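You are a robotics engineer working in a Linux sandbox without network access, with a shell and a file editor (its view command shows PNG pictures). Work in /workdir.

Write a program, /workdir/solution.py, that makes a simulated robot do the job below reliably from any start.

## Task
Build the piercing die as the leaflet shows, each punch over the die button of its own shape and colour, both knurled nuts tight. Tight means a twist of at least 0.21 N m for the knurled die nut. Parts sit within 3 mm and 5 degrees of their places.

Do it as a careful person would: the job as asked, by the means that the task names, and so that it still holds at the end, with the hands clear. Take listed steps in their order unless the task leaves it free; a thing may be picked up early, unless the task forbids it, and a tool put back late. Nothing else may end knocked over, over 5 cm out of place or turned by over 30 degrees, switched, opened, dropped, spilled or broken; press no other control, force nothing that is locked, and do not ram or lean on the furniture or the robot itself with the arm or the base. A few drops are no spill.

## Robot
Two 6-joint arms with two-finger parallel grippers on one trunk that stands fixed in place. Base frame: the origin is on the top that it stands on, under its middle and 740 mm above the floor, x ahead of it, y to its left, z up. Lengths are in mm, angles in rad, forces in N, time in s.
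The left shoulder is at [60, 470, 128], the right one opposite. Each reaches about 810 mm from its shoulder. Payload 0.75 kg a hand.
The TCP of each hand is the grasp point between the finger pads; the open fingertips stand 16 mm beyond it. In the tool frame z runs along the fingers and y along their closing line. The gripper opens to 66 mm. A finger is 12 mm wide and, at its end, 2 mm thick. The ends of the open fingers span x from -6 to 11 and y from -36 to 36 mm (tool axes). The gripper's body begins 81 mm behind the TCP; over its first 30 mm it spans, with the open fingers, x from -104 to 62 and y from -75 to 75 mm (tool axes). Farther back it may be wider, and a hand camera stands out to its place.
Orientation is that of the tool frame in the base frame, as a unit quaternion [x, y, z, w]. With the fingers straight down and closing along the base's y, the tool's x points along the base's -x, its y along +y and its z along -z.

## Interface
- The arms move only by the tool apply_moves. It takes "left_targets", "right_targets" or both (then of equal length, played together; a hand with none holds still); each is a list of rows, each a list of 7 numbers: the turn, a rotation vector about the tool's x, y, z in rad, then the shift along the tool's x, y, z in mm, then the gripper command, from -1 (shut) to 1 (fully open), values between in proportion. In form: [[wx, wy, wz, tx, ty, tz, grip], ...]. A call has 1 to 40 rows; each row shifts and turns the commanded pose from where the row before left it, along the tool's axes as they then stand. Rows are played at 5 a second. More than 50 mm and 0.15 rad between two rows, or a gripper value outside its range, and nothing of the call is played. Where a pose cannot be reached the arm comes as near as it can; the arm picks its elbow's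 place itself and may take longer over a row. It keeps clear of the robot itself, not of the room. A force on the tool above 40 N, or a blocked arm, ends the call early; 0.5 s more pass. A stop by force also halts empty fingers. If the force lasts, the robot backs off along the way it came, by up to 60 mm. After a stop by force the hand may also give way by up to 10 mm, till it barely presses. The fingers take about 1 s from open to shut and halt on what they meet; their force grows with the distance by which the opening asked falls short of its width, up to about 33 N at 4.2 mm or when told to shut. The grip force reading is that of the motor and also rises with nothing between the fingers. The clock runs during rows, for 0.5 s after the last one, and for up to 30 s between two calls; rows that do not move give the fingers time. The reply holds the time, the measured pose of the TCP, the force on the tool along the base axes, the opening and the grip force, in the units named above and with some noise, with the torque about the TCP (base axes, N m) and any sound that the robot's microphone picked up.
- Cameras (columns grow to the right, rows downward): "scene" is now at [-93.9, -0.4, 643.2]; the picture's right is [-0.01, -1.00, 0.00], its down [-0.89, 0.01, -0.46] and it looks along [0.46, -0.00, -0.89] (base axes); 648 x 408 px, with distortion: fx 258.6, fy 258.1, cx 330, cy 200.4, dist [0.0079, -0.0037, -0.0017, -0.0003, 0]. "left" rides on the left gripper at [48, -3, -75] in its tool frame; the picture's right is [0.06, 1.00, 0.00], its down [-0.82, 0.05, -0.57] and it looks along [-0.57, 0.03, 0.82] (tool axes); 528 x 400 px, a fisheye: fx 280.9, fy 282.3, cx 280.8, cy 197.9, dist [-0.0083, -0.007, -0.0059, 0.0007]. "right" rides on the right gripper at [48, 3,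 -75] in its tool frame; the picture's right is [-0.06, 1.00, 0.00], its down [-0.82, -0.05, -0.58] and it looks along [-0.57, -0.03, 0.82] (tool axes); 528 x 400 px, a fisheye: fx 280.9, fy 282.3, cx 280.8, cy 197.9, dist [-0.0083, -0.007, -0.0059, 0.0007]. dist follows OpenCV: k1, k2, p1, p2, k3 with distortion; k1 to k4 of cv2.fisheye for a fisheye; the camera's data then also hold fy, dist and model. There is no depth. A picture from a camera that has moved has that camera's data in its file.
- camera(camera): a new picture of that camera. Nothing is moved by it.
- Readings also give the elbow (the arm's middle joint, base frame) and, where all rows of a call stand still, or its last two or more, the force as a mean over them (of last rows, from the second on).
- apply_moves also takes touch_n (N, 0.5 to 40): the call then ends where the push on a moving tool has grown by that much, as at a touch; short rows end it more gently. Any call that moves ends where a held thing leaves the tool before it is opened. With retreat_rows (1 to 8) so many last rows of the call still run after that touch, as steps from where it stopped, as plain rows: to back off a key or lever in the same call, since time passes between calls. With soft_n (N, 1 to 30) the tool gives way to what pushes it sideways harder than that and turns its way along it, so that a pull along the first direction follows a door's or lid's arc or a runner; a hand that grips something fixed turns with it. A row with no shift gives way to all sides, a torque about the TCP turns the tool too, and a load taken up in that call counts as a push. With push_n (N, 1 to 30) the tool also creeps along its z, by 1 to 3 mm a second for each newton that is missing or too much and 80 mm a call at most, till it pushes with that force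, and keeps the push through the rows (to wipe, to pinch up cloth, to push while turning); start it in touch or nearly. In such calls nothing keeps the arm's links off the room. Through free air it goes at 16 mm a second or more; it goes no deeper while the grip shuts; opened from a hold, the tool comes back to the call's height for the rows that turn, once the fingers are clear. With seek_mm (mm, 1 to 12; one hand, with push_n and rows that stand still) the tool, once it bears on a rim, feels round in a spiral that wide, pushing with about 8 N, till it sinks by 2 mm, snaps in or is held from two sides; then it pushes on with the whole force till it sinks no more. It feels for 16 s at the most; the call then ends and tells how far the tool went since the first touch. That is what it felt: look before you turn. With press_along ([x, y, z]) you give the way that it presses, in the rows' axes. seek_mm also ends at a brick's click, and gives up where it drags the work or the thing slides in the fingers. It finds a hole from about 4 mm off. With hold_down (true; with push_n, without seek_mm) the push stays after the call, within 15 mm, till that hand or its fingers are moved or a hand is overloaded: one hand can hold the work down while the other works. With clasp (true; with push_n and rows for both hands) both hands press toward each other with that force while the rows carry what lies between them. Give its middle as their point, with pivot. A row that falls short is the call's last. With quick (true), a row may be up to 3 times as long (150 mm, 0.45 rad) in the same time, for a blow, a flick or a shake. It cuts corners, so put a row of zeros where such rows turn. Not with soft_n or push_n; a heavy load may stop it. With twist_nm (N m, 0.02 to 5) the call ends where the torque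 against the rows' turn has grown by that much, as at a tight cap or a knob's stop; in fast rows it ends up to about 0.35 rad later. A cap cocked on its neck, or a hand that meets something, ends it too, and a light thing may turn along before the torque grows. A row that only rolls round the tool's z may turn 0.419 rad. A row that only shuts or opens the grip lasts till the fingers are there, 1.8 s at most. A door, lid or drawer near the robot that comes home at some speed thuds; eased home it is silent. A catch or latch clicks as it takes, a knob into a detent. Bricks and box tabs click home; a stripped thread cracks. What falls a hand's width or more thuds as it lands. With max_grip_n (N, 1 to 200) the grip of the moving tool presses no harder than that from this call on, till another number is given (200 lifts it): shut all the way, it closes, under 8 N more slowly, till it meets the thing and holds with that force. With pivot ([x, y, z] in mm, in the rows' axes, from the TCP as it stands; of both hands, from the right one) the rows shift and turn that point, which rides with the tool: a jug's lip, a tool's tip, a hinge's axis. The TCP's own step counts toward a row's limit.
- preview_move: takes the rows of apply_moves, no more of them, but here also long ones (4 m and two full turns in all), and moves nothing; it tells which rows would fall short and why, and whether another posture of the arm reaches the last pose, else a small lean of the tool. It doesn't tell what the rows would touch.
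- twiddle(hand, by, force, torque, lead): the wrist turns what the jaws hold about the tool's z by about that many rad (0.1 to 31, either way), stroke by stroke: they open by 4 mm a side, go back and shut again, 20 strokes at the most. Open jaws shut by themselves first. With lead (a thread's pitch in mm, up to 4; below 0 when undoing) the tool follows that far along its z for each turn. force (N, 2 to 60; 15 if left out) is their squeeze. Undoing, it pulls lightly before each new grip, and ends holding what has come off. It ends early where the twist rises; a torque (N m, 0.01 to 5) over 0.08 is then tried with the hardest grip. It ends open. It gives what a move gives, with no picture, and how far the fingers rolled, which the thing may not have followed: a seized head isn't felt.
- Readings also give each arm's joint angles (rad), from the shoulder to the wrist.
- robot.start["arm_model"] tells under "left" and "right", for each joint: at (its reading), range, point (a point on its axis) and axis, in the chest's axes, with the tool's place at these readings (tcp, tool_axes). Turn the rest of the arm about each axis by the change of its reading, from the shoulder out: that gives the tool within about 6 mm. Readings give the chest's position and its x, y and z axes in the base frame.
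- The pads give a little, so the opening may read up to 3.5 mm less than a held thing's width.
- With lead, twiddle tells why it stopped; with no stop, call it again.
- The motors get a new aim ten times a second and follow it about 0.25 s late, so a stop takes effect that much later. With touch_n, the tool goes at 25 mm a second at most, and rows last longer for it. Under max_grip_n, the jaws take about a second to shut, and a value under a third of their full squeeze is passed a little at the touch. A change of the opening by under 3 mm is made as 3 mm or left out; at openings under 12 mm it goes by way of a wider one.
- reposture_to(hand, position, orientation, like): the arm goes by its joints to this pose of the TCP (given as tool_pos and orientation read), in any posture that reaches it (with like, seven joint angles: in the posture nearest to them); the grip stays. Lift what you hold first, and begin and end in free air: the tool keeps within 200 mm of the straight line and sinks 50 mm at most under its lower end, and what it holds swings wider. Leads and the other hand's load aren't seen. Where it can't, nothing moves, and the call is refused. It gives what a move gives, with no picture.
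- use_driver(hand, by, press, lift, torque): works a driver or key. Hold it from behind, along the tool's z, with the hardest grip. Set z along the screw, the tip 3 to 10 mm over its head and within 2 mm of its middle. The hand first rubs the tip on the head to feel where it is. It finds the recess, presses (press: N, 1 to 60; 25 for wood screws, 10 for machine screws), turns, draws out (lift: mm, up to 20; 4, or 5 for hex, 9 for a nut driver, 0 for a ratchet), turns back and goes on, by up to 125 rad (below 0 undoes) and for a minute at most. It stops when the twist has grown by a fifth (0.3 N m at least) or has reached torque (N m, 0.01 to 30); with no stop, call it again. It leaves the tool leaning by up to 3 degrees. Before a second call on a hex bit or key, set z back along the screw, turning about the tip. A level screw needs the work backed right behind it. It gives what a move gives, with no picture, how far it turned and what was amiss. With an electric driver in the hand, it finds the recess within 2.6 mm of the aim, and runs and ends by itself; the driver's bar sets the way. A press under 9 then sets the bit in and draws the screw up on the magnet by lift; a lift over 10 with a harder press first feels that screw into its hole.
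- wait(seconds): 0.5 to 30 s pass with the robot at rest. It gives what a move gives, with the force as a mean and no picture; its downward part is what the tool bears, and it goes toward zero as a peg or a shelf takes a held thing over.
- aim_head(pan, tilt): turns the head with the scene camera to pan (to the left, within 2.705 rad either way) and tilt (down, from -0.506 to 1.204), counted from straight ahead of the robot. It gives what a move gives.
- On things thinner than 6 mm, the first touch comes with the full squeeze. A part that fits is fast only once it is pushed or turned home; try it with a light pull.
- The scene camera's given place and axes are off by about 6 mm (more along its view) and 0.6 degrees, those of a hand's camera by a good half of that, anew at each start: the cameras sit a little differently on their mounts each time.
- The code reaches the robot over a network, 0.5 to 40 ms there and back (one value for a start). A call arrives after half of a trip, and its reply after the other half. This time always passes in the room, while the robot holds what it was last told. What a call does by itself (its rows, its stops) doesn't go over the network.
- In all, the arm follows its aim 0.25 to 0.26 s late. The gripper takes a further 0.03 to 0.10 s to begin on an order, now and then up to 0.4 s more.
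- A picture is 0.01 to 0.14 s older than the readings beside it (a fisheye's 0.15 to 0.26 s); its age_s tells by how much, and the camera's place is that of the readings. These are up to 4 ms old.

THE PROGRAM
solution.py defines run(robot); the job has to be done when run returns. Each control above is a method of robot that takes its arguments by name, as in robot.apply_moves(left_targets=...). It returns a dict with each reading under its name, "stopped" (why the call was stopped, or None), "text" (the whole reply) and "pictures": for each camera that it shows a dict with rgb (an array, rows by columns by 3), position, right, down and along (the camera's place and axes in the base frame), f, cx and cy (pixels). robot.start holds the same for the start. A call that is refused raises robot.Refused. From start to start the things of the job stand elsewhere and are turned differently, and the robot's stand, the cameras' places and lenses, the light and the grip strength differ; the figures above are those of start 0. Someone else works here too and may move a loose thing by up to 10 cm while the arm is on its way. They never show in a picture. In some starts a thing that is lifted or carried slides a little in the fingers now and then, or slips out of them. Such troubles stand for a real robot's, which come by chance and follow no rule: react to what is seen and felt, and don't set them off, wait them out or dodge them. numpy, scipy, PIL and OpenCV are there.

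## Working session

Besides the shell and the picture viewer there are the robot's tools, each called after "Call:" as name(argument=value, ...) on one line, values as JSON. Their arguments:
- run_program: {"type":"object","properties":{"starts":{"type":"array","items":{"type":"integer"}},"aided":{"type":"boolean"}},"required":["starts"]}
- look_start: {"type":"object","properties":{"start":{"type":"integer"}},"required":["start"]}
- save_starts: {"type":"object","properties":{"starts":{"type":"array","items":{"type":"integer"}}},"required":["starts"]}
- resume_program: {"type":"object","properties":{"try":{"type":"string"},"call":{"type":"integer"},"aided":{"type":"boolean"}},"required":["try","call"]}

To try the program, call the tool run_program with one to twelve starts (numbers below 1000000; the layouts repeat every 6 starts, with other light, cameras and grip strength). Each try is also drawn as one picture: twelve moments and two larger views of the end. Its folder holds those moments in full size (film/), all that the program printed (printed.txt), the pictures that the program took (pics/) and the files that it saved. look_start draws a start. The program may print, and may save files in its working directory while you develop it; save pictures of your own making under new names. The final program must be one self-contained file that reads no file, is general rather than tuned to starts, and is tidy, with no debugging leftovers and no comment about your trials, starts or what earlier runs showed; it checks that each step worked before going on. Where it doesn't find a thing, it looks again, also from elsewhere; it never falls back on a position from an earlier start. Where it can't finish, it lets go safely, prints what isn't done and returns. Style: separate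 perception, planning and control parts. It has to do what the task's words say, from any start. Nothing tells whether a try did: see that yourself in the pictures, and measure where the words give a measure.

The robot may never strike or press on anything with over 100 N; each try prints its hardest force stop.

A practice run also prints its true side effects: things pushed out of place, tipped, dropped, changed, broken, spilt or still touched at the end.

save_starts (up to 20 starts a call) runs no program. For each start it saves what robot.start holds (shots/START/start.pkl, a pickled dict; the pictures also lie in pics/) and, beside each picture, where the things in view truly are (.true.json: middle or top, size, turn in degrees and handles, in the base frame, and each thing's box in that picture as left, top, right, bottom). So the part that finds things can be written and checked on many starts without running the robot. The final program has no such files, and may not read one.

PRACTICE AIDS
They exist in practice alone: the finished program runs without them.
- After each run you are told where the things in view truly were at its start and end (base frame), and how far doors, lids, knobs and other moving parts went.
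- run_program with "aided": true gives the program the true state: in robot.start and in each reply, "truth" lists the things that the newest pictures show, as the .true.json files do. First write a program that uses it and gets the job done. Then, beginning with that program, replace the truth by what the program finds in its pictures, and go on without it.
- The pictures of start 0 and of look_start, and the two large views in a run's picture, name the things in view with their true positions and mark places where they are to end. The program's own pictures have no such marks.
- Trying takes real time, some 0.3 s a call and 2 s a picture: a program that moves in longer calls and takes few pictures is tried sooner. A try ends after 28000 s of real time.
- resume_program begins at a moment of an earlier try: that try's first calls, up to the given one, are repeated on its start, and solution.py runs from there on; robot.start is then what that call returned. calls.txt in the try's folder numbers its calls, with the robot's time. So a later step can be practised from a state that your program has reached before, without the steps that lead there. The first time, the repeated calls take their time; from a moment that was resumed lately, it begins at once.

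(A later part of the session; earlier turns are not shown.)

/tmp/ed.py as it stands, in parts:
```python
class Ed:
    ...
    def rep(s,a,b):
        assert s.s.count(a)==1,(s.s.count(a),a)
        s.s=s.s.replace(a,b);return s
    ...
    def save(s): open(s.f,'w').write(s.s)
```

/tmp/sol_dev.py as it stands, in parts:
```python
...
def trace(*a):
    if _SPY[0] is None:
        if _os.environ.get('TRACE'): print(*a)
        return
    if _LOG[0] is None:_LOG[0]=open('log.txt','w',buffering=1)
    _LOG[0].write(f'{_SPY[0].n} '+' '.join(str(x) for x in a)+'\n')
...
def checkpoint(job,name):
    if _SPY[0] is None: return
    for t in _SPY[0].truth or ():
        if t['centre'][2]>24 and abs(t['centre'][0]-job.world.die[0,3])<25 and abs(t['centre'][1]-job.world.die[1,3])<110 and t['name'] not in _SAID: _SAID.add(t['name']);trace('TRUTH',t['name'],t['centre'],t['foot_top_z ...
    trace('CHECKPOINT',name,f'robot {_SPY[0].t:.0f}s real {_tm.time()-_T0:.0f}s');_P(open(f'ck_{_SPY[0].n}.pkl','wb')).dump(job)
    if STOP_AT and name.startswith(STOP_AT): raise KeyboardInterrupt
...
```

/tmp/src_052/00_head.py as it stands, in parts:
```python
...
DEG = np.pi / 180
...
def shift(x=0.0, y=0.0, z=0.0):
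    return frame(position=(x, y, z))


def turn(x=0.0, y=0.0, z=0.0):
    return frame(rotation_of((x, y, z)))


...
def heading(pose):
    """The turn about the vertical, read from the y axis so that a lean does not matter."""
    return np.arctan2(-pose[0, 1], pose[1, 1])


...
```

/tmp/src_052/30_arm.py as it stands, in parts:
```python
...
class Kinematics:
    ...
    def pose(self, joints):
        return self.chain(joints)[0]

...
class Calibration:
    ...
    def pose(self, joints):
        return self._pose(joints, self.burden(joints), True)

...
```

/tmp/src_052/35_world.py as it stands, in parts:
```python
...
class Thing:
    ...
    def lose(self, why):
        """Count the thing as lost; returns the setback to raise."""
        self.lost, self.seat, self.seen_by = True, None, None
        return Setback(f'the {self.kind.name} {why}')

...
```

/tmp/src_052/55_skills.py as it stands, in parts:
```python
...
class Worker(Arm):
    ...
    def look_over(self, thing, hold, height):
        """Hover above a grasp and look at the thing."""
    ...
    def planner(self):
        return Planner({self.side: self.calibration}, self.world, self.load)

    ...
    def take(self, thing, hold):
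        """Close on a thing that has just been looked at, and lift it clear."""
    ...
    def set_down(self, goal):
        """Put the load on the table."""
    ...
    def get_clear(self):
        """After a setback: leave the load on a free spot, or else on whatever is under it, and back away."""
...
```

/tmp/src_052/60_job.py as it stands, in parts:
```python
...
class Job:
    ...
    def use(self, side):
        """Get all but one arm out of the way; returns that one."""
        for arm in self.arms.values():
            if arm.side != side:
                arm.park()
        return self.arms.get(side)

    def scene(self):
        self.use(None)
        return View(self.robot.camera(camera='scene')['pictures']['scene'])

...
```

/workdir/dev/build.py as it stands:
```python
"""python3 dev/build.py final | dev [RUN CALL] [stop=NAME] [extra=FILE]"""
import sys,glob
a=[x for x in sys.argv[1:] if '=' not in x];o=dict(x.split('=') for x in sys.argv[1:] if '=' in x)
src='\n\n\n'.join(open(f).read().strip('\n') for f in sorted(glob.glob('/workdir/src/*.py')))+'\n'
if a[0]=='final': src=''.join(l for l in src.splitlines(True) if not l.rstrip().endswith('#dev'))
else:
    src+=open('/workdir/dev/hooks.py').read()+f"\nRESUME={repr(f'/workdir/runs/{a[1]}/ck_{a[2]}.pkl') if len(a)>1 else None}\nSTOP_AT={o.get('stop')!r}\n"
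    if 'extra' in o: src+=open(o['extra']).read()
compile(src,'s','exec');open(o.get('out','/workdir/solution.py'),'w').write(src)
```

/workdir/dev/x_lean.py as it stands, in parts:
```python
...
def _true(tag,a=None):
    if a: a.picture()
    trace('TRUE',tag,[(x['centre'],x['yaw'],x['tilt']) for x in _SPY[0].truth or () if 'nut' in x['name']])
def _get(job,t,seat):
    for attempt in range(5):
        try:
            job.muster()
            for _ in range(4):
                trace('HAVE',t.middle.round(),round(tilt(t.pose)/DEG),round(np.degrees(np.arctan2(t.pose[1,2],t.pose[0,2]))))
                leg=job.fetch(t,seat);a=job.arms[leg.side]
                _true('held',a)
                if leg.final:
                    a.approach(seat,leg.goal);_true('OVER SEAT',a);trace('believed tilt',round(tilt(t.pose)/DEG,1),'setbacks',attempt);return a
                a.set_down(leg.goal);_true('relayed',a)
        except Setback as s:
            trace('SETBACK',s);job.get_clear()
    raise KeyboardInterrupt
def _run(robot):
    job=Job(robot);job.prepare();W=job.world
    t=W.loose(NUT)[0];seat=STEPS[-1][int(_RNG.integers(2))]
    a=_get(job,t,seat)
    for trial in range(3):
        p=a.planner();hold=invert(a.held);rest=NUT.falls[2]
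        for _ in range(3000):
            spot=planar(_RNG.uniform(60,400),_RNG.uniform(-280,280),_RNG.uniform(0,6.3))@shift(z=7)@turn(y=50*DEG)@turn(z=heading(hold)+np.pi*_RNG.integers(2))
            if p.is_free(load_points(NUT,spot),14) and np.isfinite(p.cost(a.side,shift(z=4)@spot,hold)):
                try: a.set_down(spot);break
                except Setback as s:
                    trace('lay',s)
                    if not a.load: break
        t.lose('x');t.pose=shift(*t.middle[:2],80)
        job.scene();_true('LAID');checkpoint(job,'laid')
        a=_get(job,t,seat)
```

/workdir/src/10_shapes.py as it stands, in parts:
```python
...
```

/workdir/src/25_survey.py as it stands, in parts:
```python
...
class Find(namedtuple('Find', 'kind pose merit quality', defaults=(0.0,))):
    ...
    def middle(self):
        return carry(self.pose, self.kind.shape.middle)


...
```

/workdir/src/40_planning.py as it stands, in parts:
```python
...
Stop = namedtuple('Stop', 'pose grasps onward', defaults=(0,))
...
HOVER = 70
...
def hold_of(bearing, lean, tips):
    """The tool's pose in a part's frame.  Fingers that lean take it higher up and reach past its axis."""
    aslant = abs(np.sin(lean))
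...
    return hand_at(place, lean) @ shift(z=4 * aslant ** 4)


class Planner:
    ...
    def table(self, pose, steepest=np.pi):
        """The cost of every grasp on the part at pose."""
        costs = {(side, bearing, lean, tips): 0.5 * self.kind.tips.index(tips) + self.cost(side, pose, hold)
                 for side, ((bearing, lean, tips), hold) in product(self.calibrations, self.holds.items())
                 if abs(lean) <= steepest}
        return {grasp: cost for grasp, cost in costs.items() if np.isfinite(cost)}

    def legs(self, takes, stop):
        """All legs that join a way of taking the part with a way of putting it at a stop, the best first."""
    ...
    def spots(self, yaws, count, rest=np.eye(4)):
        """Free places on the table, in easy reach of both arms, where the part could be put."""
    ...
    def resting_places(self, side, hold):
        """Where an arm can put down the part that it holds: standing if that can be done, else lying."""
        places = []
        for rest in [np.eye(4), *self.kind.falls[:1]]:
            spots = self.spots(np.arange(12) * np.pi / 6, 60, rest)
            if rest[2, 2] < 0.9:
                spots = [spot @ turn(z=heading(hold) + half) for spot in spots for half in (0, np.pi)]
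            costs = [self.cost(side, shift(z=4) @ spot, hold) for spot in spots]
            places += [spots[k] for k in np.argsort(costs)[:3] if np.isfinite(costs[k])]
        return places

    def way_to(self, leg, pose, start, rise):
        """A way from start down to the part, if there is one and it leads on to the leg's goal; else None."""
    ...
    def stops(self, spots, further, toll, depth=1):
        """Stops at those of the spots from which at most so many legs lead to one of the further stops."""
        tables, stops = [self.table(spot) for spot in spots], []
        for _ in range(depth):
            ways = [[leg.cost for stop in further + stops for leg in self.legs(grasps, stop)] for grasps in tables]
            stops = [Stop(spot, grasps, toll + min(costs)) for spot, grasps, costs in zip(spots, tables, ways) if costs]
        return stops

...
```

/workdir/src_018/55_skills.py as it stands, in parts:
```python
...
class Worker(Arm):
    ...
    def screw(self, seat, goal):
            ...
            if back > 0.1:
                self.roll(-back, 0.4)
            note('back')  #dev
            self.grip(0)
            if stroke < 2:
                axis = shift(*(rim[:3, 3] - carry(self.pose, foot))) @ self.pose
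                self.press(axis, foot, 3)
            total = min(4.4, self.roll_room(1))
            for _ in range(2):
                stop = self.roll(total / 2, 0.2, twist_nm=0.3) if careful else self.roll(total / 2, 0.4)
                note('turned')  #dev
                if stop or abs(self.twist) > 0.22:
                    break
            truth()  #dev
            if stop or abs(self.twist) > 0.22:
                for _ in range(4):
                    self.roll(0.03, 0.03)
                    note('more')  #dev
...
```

```bash
cd /workdir && grep -n -A6 "^def heading" src/00_head.py; python3 - <<'E'
exec(open('/workdir/dev/lib.py').read())
hold=hold_of(2,0,4)
for sg in (1,-1): print(sg,(NUT.falls[0]@turn(z=sg*heading(hold))@hold)[2,1].round(3))
hold=hold_of(2,50*DEG,4)
for sg in (1,-1): print(sg,(NUT.falls[0]@turn(z=sg*heading(hold))@hold)[2,1].round(3))
hold=hold_of(2,130*DEG,4)
for sg in (1,-1): print(sg,(NUT.falls[0]@turn(z=sg*heading(hold))@hold)[2,1].round(3))
E
```

```text
109:def heading(pose):
110-    """The turn about the vertical, read from the y axis so that a lean does not matter."""
111-    return np.arctan2(-pose[0, 1], pose[1, 1])
112-
113-
114-def tilt(pose):
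115-    return np.arccos(np.clip(pose[2, 2], -1, 1))
1 0.866
-1 -0.0
1 0.866
-1 -0.0
1 0.866
-1 -0.0
```

```bash
cd /workdir/dev && python3 - <<'E'
from ed import Ed
Ed('40_planning.py').rep("spot @ turn(z=heading(hold) + half)","spot @ turn(z=half - heading(hold))").save()
s=open('x_lean.py').read()
s=s.replace("turn(z=heading(hold)+np.pi","turn(z=-heading(hold)+np.pi").replace("range(3):\n        p=a","range(2):\n        p=a")
s=s.replace("        t.lose('x');","        if a.load: trace('NOSPOT');break\n        t.lose('x');")
s+='''    job.get_clear()
    for _ in range(7):
        if t.pose[2,2]<-.9: break
        p=job.planner(t);stops=[Stop(s,p.table(s),1) for s in p.spots([0],8,NUT.falls[1])]
        stops+=p.stops(p.spots(np.arange(6)*np.pi/3,30,NUT.falls[0])+p.spots([0],7),stops,20,5)
        leg=next(l for l in sorted((l for s in stops for l in p.legs(p.table(t.pose),s)[:2]),key=lambda l:l.cost) if p.way_to(l,t.pose,job.arms[l.side].pose,25))
        a=job.use(leg.side);a.look_over(t,leg.hold,HOVER);a.take(t,leg.hold);a.set_down(leg.goal);_true('flip',a)
    t.lose('x');t.pose=shift(*t.middle[:2],80)
    job.scene();_true('LAID');checkpoint(job,'laid')
    a=_get(job,t,seat);job.get_clear()
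'''
s=s.replace("p.legs(p.table(t.pose),s)","p.legs(tk,s)").replace("        leg=next(","        tk=p.table(t.pose)\n        leg=next(")
open('x_lean.py','w').write(s)
E
cd /workdir && python3 dev/build.py dev extra=dev/x_lean.py
```

```text
(no output)
```

Call:
run_program(starts=[60,61,64,65], aided=true)

```text
start 60: the program ran to its end; ended at 624 s after 409 calls; force stops 0; side effects: none; picture: runs/054_start60/film.png
truly, at the start (base frame, mm): die pillar middle [70.0, -305.0, 56.0], turned 90.0 degrees; die pillar middle [70.0, -267.0, 56.0], turned 90.0 degrees; round die button middle [134.0, -205.0, 10.0], turned 123.0 degrees; diamond die button middle [208.0, -89.0, 10.0], turned 66.0 degrees; cross die button middle [173.0, -305.0, 10.0], turned 85.0 degrees; bronze stripper middle [289.0, -172.0, 5.0], turned 91.0 degrees; pillar spring middle [338.0, 41.0, 23.0], turned 91.0 degrees; pillar spring middle [279.0, 132.0, 23.0], turned 81.0 degrees; punch plate middle [198.0, 310.0, 23.0], turned 90.0 degrees; round piercing punch middle [70.0, -185.0, 30.0], turned 90.0 degrees; diamond piercing punch middle [70.0, -143.0, 30.0], turned 90.0 degrees; cross piercing punch middle [70.0, -227.0, 30.0], turned 90.0 degrees; top shoe middle [55.0, 223.0, 17.0], turned 61.0 degrees; knurled die nut middle [268.0, 208.0, 10.0], turned -95.0 degrees; knurled die nut middle [286.0, 266.0, 10.0], turned -121.0 degrees
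truly, at the end (base frame, mm): die pillar middle [70.0, -305.0, 56.0], turned 90.0 degrees; die pillar middle [70.0, -267.0, 56.0], turned 90.0 degrees; round die button middle [134.0, -205.0, 10.0], turned 123.0 degrees; diamond die button middle [208.0, -89.0, 10.0], turned 66.0 degrees; cross die button middle [173.0, -305.0, 10.0], turned 85.0 degrees; bronze stripper middle [289.0, -172.0, 5.0], turned 91.0 degrees; pillar spring middle [338.0, 41.0, 23.0], turned 91.0 degrees; pillar spring middle [279.0, 132.0, 23.0], turned 81.0 degrees; punch plate middle [198.0, 310.0, 23.0], turned 90.0 degrees; round piercing punch middle [70.0, -185.0, 30.0], turned 90.0 degrees; diamond piercing punch middle [70.0, -143.0, 30.0], turned 90.0 degrees; cross piercing punch middle [70.0, -227.0, 30.0], turned 90.0 degrees; top shoe middle [55.0, 223.0, 17.0], turned 61.0 degrees; knurled die nut middle [267.0, 202.0, 10.0], turned 0.0 degrees; knurled die nut middle [286.0, 266.0, 10.0], turned -121.0 degrees
END 409 628s

start 61: the program ran to its end; ended at 632 s after 425 calls; force stops 0; side effects: none; picture: runs/054_start61/film.png
truly, at the start (base frame, mm): die pillar middle [70.0, -305.0, 56.0], turned 90.0 degrees; die pillar middle [70.0, -267.0, 56.0], turned 90.0 degrees; round die button middle [179.0, -224.0, 10.0], turned 52.0 degrees; diamond die button middle [145.0, -102.0, 10.0], turned 89.0 degrees; cross die button middle [160.0, -306.0, 10.0], turned 62.0 degrees; bronze stripper middle [275.0, -155.0, 5.0], turned 86.0 degrees; pillar spring middle [163.0, -159.0, 23.0], turned 69.0 degrees; pillar spring middle [249.0, 83.0, 23.0], turned 55.0 degrees; punch plate middle [167.0, 314.0, 23.0], turned 89.0 degrees; round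 piercing punch middle [70.0, -185.0, 30.0], turned 90.0 degrees; diamond piercing punch middle [70.0, -143.0, 30.0], turned 90.0 degrees; cross piercing punch middle [70.0, -227.0, 30.0], turned 90.0 degrees; top shoe middle [70.0, 223.0, 17.0], turned 67.0 degrees; knurled die nut middle [262.0, 244.0, 10.0], turned -105.0 degrees; knurled die nut middle [332.0, 199.0, 10.0], turned -89.0 degrees
truly, at the end (base frame, mm): die pillar middle [70.0, -305.0, 56.0], turned 90.0 degrees; die pillar middle [70.0, -267.0, 56.0], turned 90.0 degrees; round die button middle [179.0, -224.0, 10.0], turned 52.0 degrees; diamond die button middle [145.0, -102.0, 10.0], turned 89.0 degrees; cross die button middle [160.0, -306.0, 10.0], turned 62.0 degrees; bronze stripper middle [275.0, -155.0, 5.0], turned 86.0 degrees; pillar spring middle [163.0, -159.0, 23.0], turned 69.0 degrees; pillar spring middle [249.0, 83.0, 23.0], turned 55.0 degrees; punch plate middle [167.0, 314.0, 23.0], turned 89.0 degrees; round piercing punch middle [70.0, -185.0, 30.0], turned 90.0 degrees; diamond piercing punch middle [70.0, -143.0, 30.0], turned 90.0 degrees; cross piercing punch middle [70.0, -227.0, 30.0], turned 90.0 degrees; top shoe middle [70.0, 223.0, 17.0], turned 67.0 degrees; knurled die nut middle [262.0, 244.0, 10.0], turned -105.0 degrees; knurled die nut middle [266.0, -257.0, 10.0], turned -120.0 degrees
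END 425 668s

start 64: the program ran to its end; ended at 732 s after 479 calls; force stops 0; side effects: none; picture: runs/054_start64/film.png
truly, at the start (base frame, mm): die pillar middle [230.0, 405.0, 56.0], turned -90.0 degrees; die pillar middle [230.0, 367.0, 56.0], turned -90.0 degrees; round die button middle [176.0, 248.0, 10.0], turned -72.0 degrees; diamond die button middle [164.0, 198.0, 10.0], turned -67.0 degrees; cross die button middle [145.0, 313.0, 10.0], turned -93.0 degrees; bronze stripper middle [29.0, 299.0, 5.0], turned -118.0 degrees; pillar spring middle [51.0, 151.0, 23.0], turned -59.0 degrees; pillar spring middle [-8.0, 120.0, 23.0], turned -60.0 degrees; punch plate middle [113.0, -222.0, 23.0], turned -80.0 degrees; round piercing punch middle [230.0, 285.0, 30.0], turned -90.0 degrees; diamond piercing punch middle [230.0, 243.0, 30.0], turned -90.0 degrees; cross piercing punch middle [230.0, 327.0, 30.0], turned -90.0 degrees; top shoe middle [229.0, -262.0, 17.0], turned -80.0 degrees; knurled die nut middle [-7.0, -90.0, 10.0], turned 103.0 degrees; knurled die nut middle [-26.0, -172.0, 10.0], turned 68.0 degrees; leaflet middle [461.0, 158.0, 133.0], turned -100.0 degrees
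truly, at the end (base frame, mm): die pillar middle [230.0, 405.0, 56.0], turned -90.0 degrees; die pillar middle [230.0, 367.0, 56.0], turned -90.0 degrees; round die button middle [176.0, 248.0, 10.0], turned -72.0 degrees; diamond die button middle [164.0, 198.0, 10.0], turned -67.0 degrees; cross die button middle [145.0, 313.0, 10.0], turned -93.0 degrees; bronze stripper middle [29.0, 299.0, 5.0], turned -118.0 degrees; pillar spring middle [51.0, 151.0, 23.0], turned -59.0 degrees; pillar spring middle [-8.0, 120.0, 23.0], turned -60.0 degrees; punch plate middle [113.0, -222.0, 23.0], turned -80.0 degrees; round piercing punch middle [230.0, 285.0, 30.0], turned -90.0 degrees; diamond piercing punch middle [230.0, 243.0, 30.0], turned -90.0 degrees; cross piercing punch middle [230.0, 327.0, 30.0], turned -90.0 degrees; top shoe middle [229.0, -262.0, 17.0], turned -80.0 degrees; knurled die nut middle [165.0, -122.0, 10.0], turned 15.0 degrees; knurled die nut middle [-26.0, -172.0, 10.0], turned 68.0 degrees; leaflet middle [461.0, 158.0, 133.0], turned -100.0 degrees
END 479 741s

start 65: the program ran to its end; ended at 706 s after 511 calls; force stops 0; side effects: none; picture: runs/054_start65/film.png
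truly, at the start (base frame, mm): die pillar middle [230.0, 305.0, 56.0], turned -90.0 degrees; die pillar middle [230.0, 267.0, 56.0], turned -90.0 degrees; round die button middle [130.0, 223.0, 10.0], turned -88.0 degrees; diamond die button middle [165.0, 110.0, 10.0], turned -118.0 degrees; cross die button middle [172.0, 165.0, 10.0], turned -122.0 degrees; bronze stripper middle [34.0, 195.0, 5.0], turned -76.0 degrees; pillar spring middle [77.0, 63.0, 23.0], turned -88.0 degrees; pillar spring middle [44.0, -78.0, 23.0], turned -71.0 degrees; punch plate middle [147.0, -305.0, 23.0], turned -75.0 degrees; round piercing punch middle [230.0, 185.0, 30.0], turned -90.0 degrees; diamond piercing punch middle [230.0, 143.0, 30.0], turned -90.0 degrees; cross piercing punch middle [230.0, 227.0, 30.0], turned -90.0 degrees; top shoe middle [270.0, -260.0, 17.0], turned -104.0 degrees; knurled die nut middle [24.0, -179.0, 10.0], turned 85.0 degrees; knurled die nut middle [29.0, -316.0, 10.0], turned 109.0 degrees; leaflet middle [472.0, -13.0, 133.0], turned -85.0 degrees
truly, at the end (base frame, mm): die pillar middle [230.0, 305.0, 56.0], turned -90.0 degrees; die pillar middle [230.0, 267.0, 56.0], turned -90.0 degrees; round die button middle [130.0, 223.0, 10.0], turned -88.0 degrees; diamond die button middle [165.0, 110.0, 10.0], turned -118.0 degrees; cross die button middle [172.0, 165.0, 10.0], turned -122.0 degrees; bronze stripper middle [34.0, 195.0, 5.0], turned -76.0 degrees; pillar spring middle [77.0, 63.0, 23.0], turned -88.0 degrees; pillar spring middle [44.0, -78.0, 23.0], turned -71.0 degrees; punch plate middle [147.0, -305.0, 23.0], turned -75.0 degrees; round piercing punch middle [230.0, 185.0, 30.0], turned -90.0 degrees; diamond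 piercing punch middle [230.0, 143.0, 30.0], turned -90.0 degrees; cross piercing punch middle [230.0, 227.0, 30.0], turned -90.0 degrees; top shoe middle [270.0, -260.0, 17.0], turned -104.0 degrees; knurled die nut middle [24.0, -179.0, 10.0], turned 85.0 degrees; knurled die nut middle [82.0, -186.0, 10.0], turned -70.0 degrees; screw carton middle [545.0, 410.0, 30.0], turned -85.0 degrees
END 511 727s
```

```bash
cd /workdir && cp /tmp/solution_052.py solution.py; for s in 60 61 64 65; do echo == $s; grep -E "TRUE (LAID|OVER|relayed)|HAVE|SETBACK| leg |lay|NOSPOT|Trace|Error|Stop|  load" runs/054_start$s/log.txt | cut -c1-120 | grep -v "load stayed" | sed 's/\.0\b//g; s/  */ /g' | head -70; done
```

```text
== 60
61 HAVE [273. 219. 9.] 0 -156
64 leg nut left final 0 [275.6 216.3 20. 0. -0. -44.9]
69 leg nut left final 0 [271.5 212.8 20. 0. -0. -44.9]
90 TRUE OVER SEAT [([139, 108, 144], -126, 0), ([286, 266, 10], -121, 0)]
93 load SLID [0.63, 0.74, 0.75] [ 0. -0. 0.3 -0. 0. -0. ]
109 TRUE LAID [([325, 196, 12], -175, 51), ([286, 266, 10], -121, 0)]
115 HAVE [326. 202. 13.] 52 36
116 leg nut left final 8.2 [ 331.5 205.5 22. -64.2 -20.7 -131.7]
138 load SLID [0.39, 0.55, 0.58] [ 0. 0.2 -2.2 0. 0. 0. ]
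139 TRUE OVER SEAT [([143, 109, 142], -96, 2), ([286, 266, 10], -121, 0)]
142 load SLID [0.58, 0.63, 0.72] [ 0. 0.3 0.4 -0. 0. -0. ]
158 TRUE LAID [([355, 175, 12], -142, 51), ([286, 266, 10], -121, 0)]
164 HAVE [356. 181. 13.] 52 67
165 leg nut left final 9.4 [ 358.6 186.7 22. -50.6 -33.7 -103.8]
188 TRUE OVER SEAT [([141, 110, 146], -90, 1), ([286, 266, 10], -121, 0)]
282 TRUE LAID [([181, -143, 10], 30, 180), ([286, 266, 10], -121, 0)]
289 HAVE [ 179. -135. 10.] 180 -34
290 leg nut right [225. 0. 13.8 35.2 84.9 35.2] 60.5 [ 185.4 -128.5 22.2 -58. -24. -124.5]
307 load SLID [0.52, 0.74, 0.74] [ 0. -0.1 -0.7 -0. -0. -0. ]
312 load SWUNG [0.57, 0.58, 0.69] [ 0. 0.1 0.1 -0. 2.1 -0. ]
325 TRUE relayed [([235, -8, 14], -89, 90), ([286, 266, 10], -121, 0)]
325 HAVE [234. 0. 14.] 90 0
326 leg nut right [ 240. 0. 0. 0. 0. -165.6] 22.7 [244.1 0. 22.8 -0. 40. -0. ]
364 TRUE relayed [([240, -7, 10], -16, 0), ([286, 266, 10], -121, 0)]
364 HAVE [240. 0. 10.] 0 0
367 leg nut left final 0 [240.8 -3.3 20. -0. -0. -75.6]
390 TRUE OVER SEAT [([138, 109, 143], -16, 0), ([286, 266, 10], -121, 0)]
== 61
61 HAVE [339. 202. 10.] 0 -147
64 leg nut left final 0 [341.5 200. 20. 0. -0. -45. ]
87 TRUE OVER SEAT [([262, 244, 10], -105, 0), ([139, -8, 138], -120, 1)]
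106 TRUE LAID [([262, 244, 10], -105, 0), ([319, -45, 12], -69, 51)]
112 HAVE [324. -44. 13.] 52 -174
115 leg nut left final 9.2 [317.7 -44.5 22. 2.6 -52. 5.4]
132 load SLID [0.24, 0.51, 0.52] [-0. 0.2 -1.8 -0. -0. -0. ]
138 TRUE OVER SEAT [([262, 244, 10], -105, 0), ([139, -9, 145], -144, 0)]
159 TRUE LAID [([262, 244, 10], -105, 0), ([339, -88, 12], -172, 51)]
165 HAVE [344. -87. 13.] 52 84
168 leg nut left final 10 [344.5 -80.6 22. -43.1 -39. -88.4]
191 TRUE OVER SEAT [([262, 244, 10], -105, 0), ([137, -7, 140], -140, 2)]
227 load SLID [0.39, 0.66, 0.63] [ 0. 0.1 0.9 -0. 0. 0. ]
283 TRUE LAID [([262, 244, 10], -105, 0), ([310, 73, 10], 159, 180)]
289 HAVE [315. 74. 10.] 180 133
290 leg nut left [315. 60. 13.8 94.6 25.4 -69.3] 52.7 [ 323.3 78.8 22.2 -64.2 -17.2 -137.7]
294 SETBACK the nut is not where it was
305 HAVE [315. 74. 10.] 180 -21
306 leg nut left [315. 60. 13.8 93.4 38.7 -80.2] 52.9 [ 324.1 76.6 22.2 -70.2 -9.2 -150.6]
329 load WIDE [0.37, 0.39, 0.5, 0.64] [-1.1 0.1 -2.5 0. -5. -0. ]
343 TRUE relayed [([262, 244, 10], -105, 0), ([305, 49, 14], -30, 90)]
343 HAVE [310. 52. 14.] 90 -120
346 leg nut right [ 210. -105. 0. 0. 0. -135.1] 18.4 [ 305.5 43.5 22.8 41.6 24. -114.3]
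381 TRUE relayed [([262, 244, 10], -105, 0), ([206, -106, 10], -105, 0)]
381 HAVE [ 210. -105. 9.] 0 0
382 leg nut right final 0 [ 210.9 -101.7 20. 0. -0. 74.9]
405 TRUE OVER SEAT [([262, 244, 10], -105, 0), ([139, -8, 146], -89, 1)]
== 64
61 HAVE [ -5. -72. 10.] 0 -16
62 leg nut right [285. 45. 0. 0. 0. 15.1] 22.1 [ -8.1 -78.4 20.5 20.9 -36.2 57.5]
97 TRUE relayed [([287, 29, 10], 120, 0), ([-26, -172, 10], 68, 0)]
97 HAVE [285. 45. 9.] 0 0
100 leg nut left final 0.1 [ 282.1 43.3 20. -0. -0. -149.9]
123 TRUE OVER SEAT [([158, -9, 143], -165, 1), ([-26, -172, 10], 68, 0)]
142 TRUE LAID [([264, 144, 12], 7, 51), ([-26, -172, 10], 68, 0)]
149 HAVE [263. 162. 13.] 52 -100
150 leg nut left final 7.2 [262. 155.9 22. 36.3 -43. 74.4]
173 TRUE OVER SEAT [([157, -10, 144], -142, 0), ([-26, -172, 10], 68, 0)]
192 TRUE LAID [([252, 177, 13], 13, 55), ([-26, -172, 10], 68, 0)]
198 HAVE [251. 195. 13.] 52 -85
199 leg nut left final 7.5 [251.7 188.7 22. 43. -39.1 88.1]
221 load SLID [0.26, 0.64, 0.66] [-0. 0. -3.4 -0. -0. -0. ]
222 TRUE OVER SEAT [([160, -8, 138], -151, 3), ([-26, -172, 10], 68, 0)]
226 load SLID [0.22, 0.69, 0.69] [-0. -0.1 -3. -0. -0. 0. ]
354 TRUE LAID []
361 HAVE [ 288. -107. 10.] 180 -94
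362 leg nut right [225. -75. 13.8 90.7 52.4 90.7] 53.3 [283.6 -98.8 22.2 -26.1 -45.2 -56. ]
385 load SLID [0.59, 0.64, 0.69] [-0. 0. -0.5 0. -0. -0. ]
398 TRUE relayed [([236, -93, 14], -90, 90), ([-26, -172, 10], 68, 0)]
398 HAVE [234. -75. 14.] 90 0
399 leg nut right [ 285. -105. 0. 0. 0. -74.9] 19 [244.1 -75. 22.8 -0. 40. -0. ]
437 TRUE relayed [([284, -123, 10], 0, 0), ([-26, -172, 10], 68, 0)]
437 HAVE [ 285. -105. 9.] 0 0
438 leg nut right final 0.1 [ 286.7 -102.1 20. 0. -0. 60.1]
461 TRUE OVER SEAT [([159, -8, 142], 15, 1), ([-26, -172, 10], 68, 0)]
== 65
61 HAVE [ 37. -310. 9.] 0 145
69 leg nut right [315. -30. 0. 0. 0. 105.] 13.3 [ 40.4 -304.8 19.9 -5.2 9.1 59.8]
105 TRUE relayed [([24, -179, 10], 85, 0), ([304, -37, 10], -147, 0)]
105 HAVE [315. -30. 9.] 0 0
106 leg nut right final 0.1 [316.7 -27.1 20. 0. -0. 60. ]
129 TRUE OVER SEAT [([24, -179, 10], 85, 0), ([159, -108, 141], -132, 1)]
147 TRUE LAID [([24, -179, 10], 85, 0), ([315, -45, 13], 126, 55)]
153 HAVE [322. -39. 10.] 0 -105
154 leg nut right final 0 [323.7 -36. 20. 0. -0. 60. ]
158 SETBACK the nut is not where it was
169 HAVE [324. -40. 13.] 52 151
170 leg nut right final 9.8 [318.4 -36.8 22. -12.9 -50.9 -26.5]
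193 TRUE OVER SEAT [([24, -179, 10], 85, 0), ([161, -109, 143], -120, 3)]
211 TRUE LAID [([24, -179, 10], 85, 0), ([104, 146, 13], -72, 55)]
217 HAVE [113. 153. 13.] 52 -47
218 leg nut left [315. -90. 0. 0. 0. -60.] 10.6 [117. 148. 24. 9. 20.8 -46.1]
234 load SLID [0.45, 0.51, 0.65] [-0. 0.2 -2.4 -0. 0. 0. ]
239 load SWUNG [0.57, 0.58, 0.73] [-0. -0. 0.2 -0. 2.4 0. ]
253 TRUE relayed [([24, -179, 10], 85, 0), ([306, -95, 10], -75, 0)]
253 HAVE [315. -90. 9.] 0 0
256 leg nut right final 0 [317.4 -87.6 20. 0. -0. 45. ]
279 TRUE OVER SEAT [([24, -179, 10], 85, 0), ([158, -110, 141], -45, 0)]
347 load SLID [0.46, 0.61, 0.58] [ 0. 0. -0.9 0. 0. -0. ]
367 TRUE LAID [([24, -179, 10], 85, 0), ([305, 26, 10], 118, 180)]
374 HAVE [314. 32. 10.] 180 67
377 leg nut right [ 285. -45. 13.8 -46. 111.1 -119.3] 63.4 [ 310.4 20.2 18.5 36.5 28. -100.2]
381 SETBACK the nut is not where it was
392 HAVE [314. 32. 10.] 180 27
395 leg nut right [ 285. -45. 13.8 -29.6 110.4 -110.4] 64 [313.5 19.3 18.5 31.3 31.3 -86. ]
412 load SWUNG [0.57, 0.48, 0.72] [ 1.5 -0.1 -2.1 -0. 4.2 0. ]
430 TRUE relayed [([24, -179, 10], 85, 0), ([283, -56, 14], -150, 90)]
430 HAVE [290. -53. 14.] 90 -60
431 leg nut right [ 315. -90. 0. 0. 0. -135.] 20.6 [294.5 -61.5 22.8 20.9 36.2 -57.5]
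435 leg nut right [ 315. -90. 0. 0. 0. -135.] 20.6 [297.6 -57.5 22.8 21.1 36.1 -58. ]
468 TRUE relayed [([24, -179, 10], 85, 0), ([305, -94, 10], -85, 0)]
468 HAVE [315. -90. 9.] 0 0
469 leg nut right final 0 [316.7 -87.1 20. 0. -0. 60. ]
492 TRUE OVER SEAT [([24, -179, 10], 85, 0), ([160, -110, 143], -70, 0)]
```

```bash
cd /workdir && python3 dev/build.py final && awk 'length>120{print FILENAME": "FNR}' solution.py; grep -n "trace\|#dev\|checkpoint\|open(" solution.py; python3 -m pyflakes solution.py 2>&1 | head; diff /tmp/solution_052.py solution.py; cp solution.py /tmp/solution_055.py; rm -rf /tmp/src_055; cp -r src /tmp/src_055; df -h /workdir | tail -1
```

```text
45:    sine, cosine = np.linalg.norm(skew), (np.trace(rotation) - 1) / 2
python3.13: No module named pyflakes
446c446
< NUT = Kind('nut', nut_shape(), 'dark', 0, 0, 27.5, (4,), 0.04, [toppled(90, 13.8), toppled(180, 19)])
---
> NUT = Kind('nut', nut_shape(), 'dark', 0, 0, 27.5, (4,), 0.04, [toppled(90, 13.8), toppled(180, 19), toppled(52, 7)])
793a794,802
> def blind_turns(kind, rest):
>     """The turns on the table that matter for a part resting like that, yet hardly show in its footprint."""
>     if abs(rest[2, 2]) > 0.9:
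>         count = 2 if kind.turns == 1 else 1
>     else:
>         count = 12 if kind is NUT else 2
>     return np.arange(count) * 2 * np.pi / count
> 
> 
883,884c892,893
<                 for half_turn in (0, np.pi) if kind.turns == 1 or abs(rest[2, 2]) < 0.9 else (0,):
<                     start = about(level, (0, 0, 0, 0, 0, half_turn)) @ blot.pose
---
>                 for yaw in blind_turns(kind, rest):
>                     start = about(level, (0, 0, 0, 0, 0, yaw)) @ blot.pose
1583a1593,1594
> # A stop is a pose of the part, with the cost of each grasp there and that of the way on to its seat.
> Stop = namedtuple('Stop', 'pose grasps onward', defaults=(0,))
1585c1596
< LEANS = np.array([0, *(side * lean for lean in (10, 20, 30, 40, 50, 90, 130, 140) for side in SIDES)]) * DEG
---
> LEANS = np.array([0, *(side * lean for lean in (10, 20, 30, 40, 50, 90, 130, 140) for side in SIDES), 180]) * DEG
1601c1612
<     place = planar(0, 0, bearing * 2 * np.pi / BEARINGS, tips + 4 * aslant + 3 * max(0, -np.cos(lean)))
---
>     place = planar(0, 0, bearing * 2 * np.pi / BEARINGS, tips + 4 * aslant + 10 * max(0, -np.cos(lean)) ** 4)
1606c1617
<     """Chooses arm and grasp for a part, and a stop on the table if no single grasp will do."""
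---
>     """Chooses arm and grasp for a part, and stops on the table if no single grasp will do."""
1655,1656c1666,1667
<     def legs(self, takes, goal, puts, final):
<         """All legs that join a way of taking the part with a way of putting it at goal, the best first."""
---
>     def legs(self, takes, stop):
>         """All legs that join a way of taking the part with a way of putting it at a stop, the best first."""
1659c1670
<         for (side, bearing, *rest), cost in puts.items():
---
>         for (side, bearing, *rest), cost in stop.grasps.items():
1667c1678,1679
<                 legs.append(Leg(side, self.holds[(bearing, *rest)], goal @ spin, final, cost + more))
---
>                 legs.append(Leg(side, self.holds[(bearing, *rest)], stop.pose @ spin, not stop.onward,
>                                 cost + more + stop.onward))
1695c1707
<                 spots = [spot @ turn(z=heading(hold) + half) for spot in spots for half in (0, np.pi)]
---
>                 spots = [spot @ turn(z=half - heading(hold)) for spot in spots for half in (0, np.pi)]
1726a1739,1746
>     def stops(self, spots, further, toll, depth=1):
>         """Stops at those of the spots from which at most so many legs lead to one of the further stops."""
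>         tables, stops = [self.table(spot) for spot in spots], []
>         for _ in range(depth):
>             ways = [[leg.cost for stop in further + stops for leg in self.legs(grasps, stop)] for grasps in tables]
>             stops = [Stop(spot, grasps, toll + min(costs)) for spot, grasps, costs in zip(spots, tables, ways) if costs]
>         return stops
> 
1728,1729c1748,1752
<         """First legs for getting the part from pose to goal; unless thorough, only the promising sorts of them."""
<         legs = self.legs(self.table(pose, 0), goal, self.table(goal, 0), True)
---
>         """First legs for getting the part from pose to goal; unless thorough, only the promising sorts of them.
> 
>         A fallen part may have to be laid elsewhere before it can be stood up, one on its head several times.
>         """
>         legs = self.legs(self.table(pose, 0), Stop(goal, self.table(goal, 0)))
1732,1733c1755,1756
<         takes, puts = self.table(pose), self.table(goal, 0 if self.kind is NUT else np.pi)
<         legs = self.legs(takes, goal, puts, True)
---
>         takes, stops = self.table(pose), [Stop(goal, self.table(goal, 0 if self.kind is NUT else np.pi))]
>         legs, fallen = self.legs(takes, stops[0]), tilt(pose) > 0.3
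1737,1753c1760,1767
<         for spot in self.spots(yaws, 3) if thorough or not legs or legs[0].cost > relay - 2 else ():
<             stops = self.table(spot)
<             for onward in self.legs(stops, goal, puts, True)[:1]:
<                 legs += [leg._replace(cost=leg.cost + relay + onward.cost)
<                          for leg in self.legs(takes, spot, stops, False)]
<         if tilt(pose) > 0.3 and (thorough or len(legs) < 3):
<             legs += self.turnings(takes, self.kind.falls[0] if pose[2, 2] < -0.9 else pose)
<         return legs
< 
<     def turnings(self, takes, lying):
<         """Legs that lay a fallen part where and how it can be stood up from."""
<         legs = []
<         for spot in self.spots(np.arange(6) * np.pi / 3, 12, shift(*-lying[:2, 3]) @ lying):
<             for onward in sorted(self.table(spot, 1).values())[:1]:
<                 legs += [leg._replace(cost=leg.cost + 4 * RELAY_COST + onward)
<                          for leg in self.legs(takes, spot, self.table(spot), False)]
<         return legs
---
>         if thorough or not legs or legs[0].cost > relay - 2:
>             stops += self.stops(self.spots(yaws, 7 if fallen else 3), stops, relay)
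>         for rest in [self.kind.falls[0], pose] if pose[2, 2] < -0.9 else [pose] if fallen else []:
>             if thorough or sum(len(self.legs(takes, stop)) for stop in stops) < 3:
>                 yaws = [0] if rest[2, 2] < -0.9 else np.arange(6) * np.pi / 3
>                 spots = self.spots(yaws, 5 * len(yaws), shift(*-rest[:2, 3]) @ rest)
>                 stops += self.stops(spots, stops, 3 * RELAY_COST, depth=4)
>         return [leg for stop in stops for leg in self.legs(takes, stop)]
/dev/vda        252G   24G   59G  29% /
```

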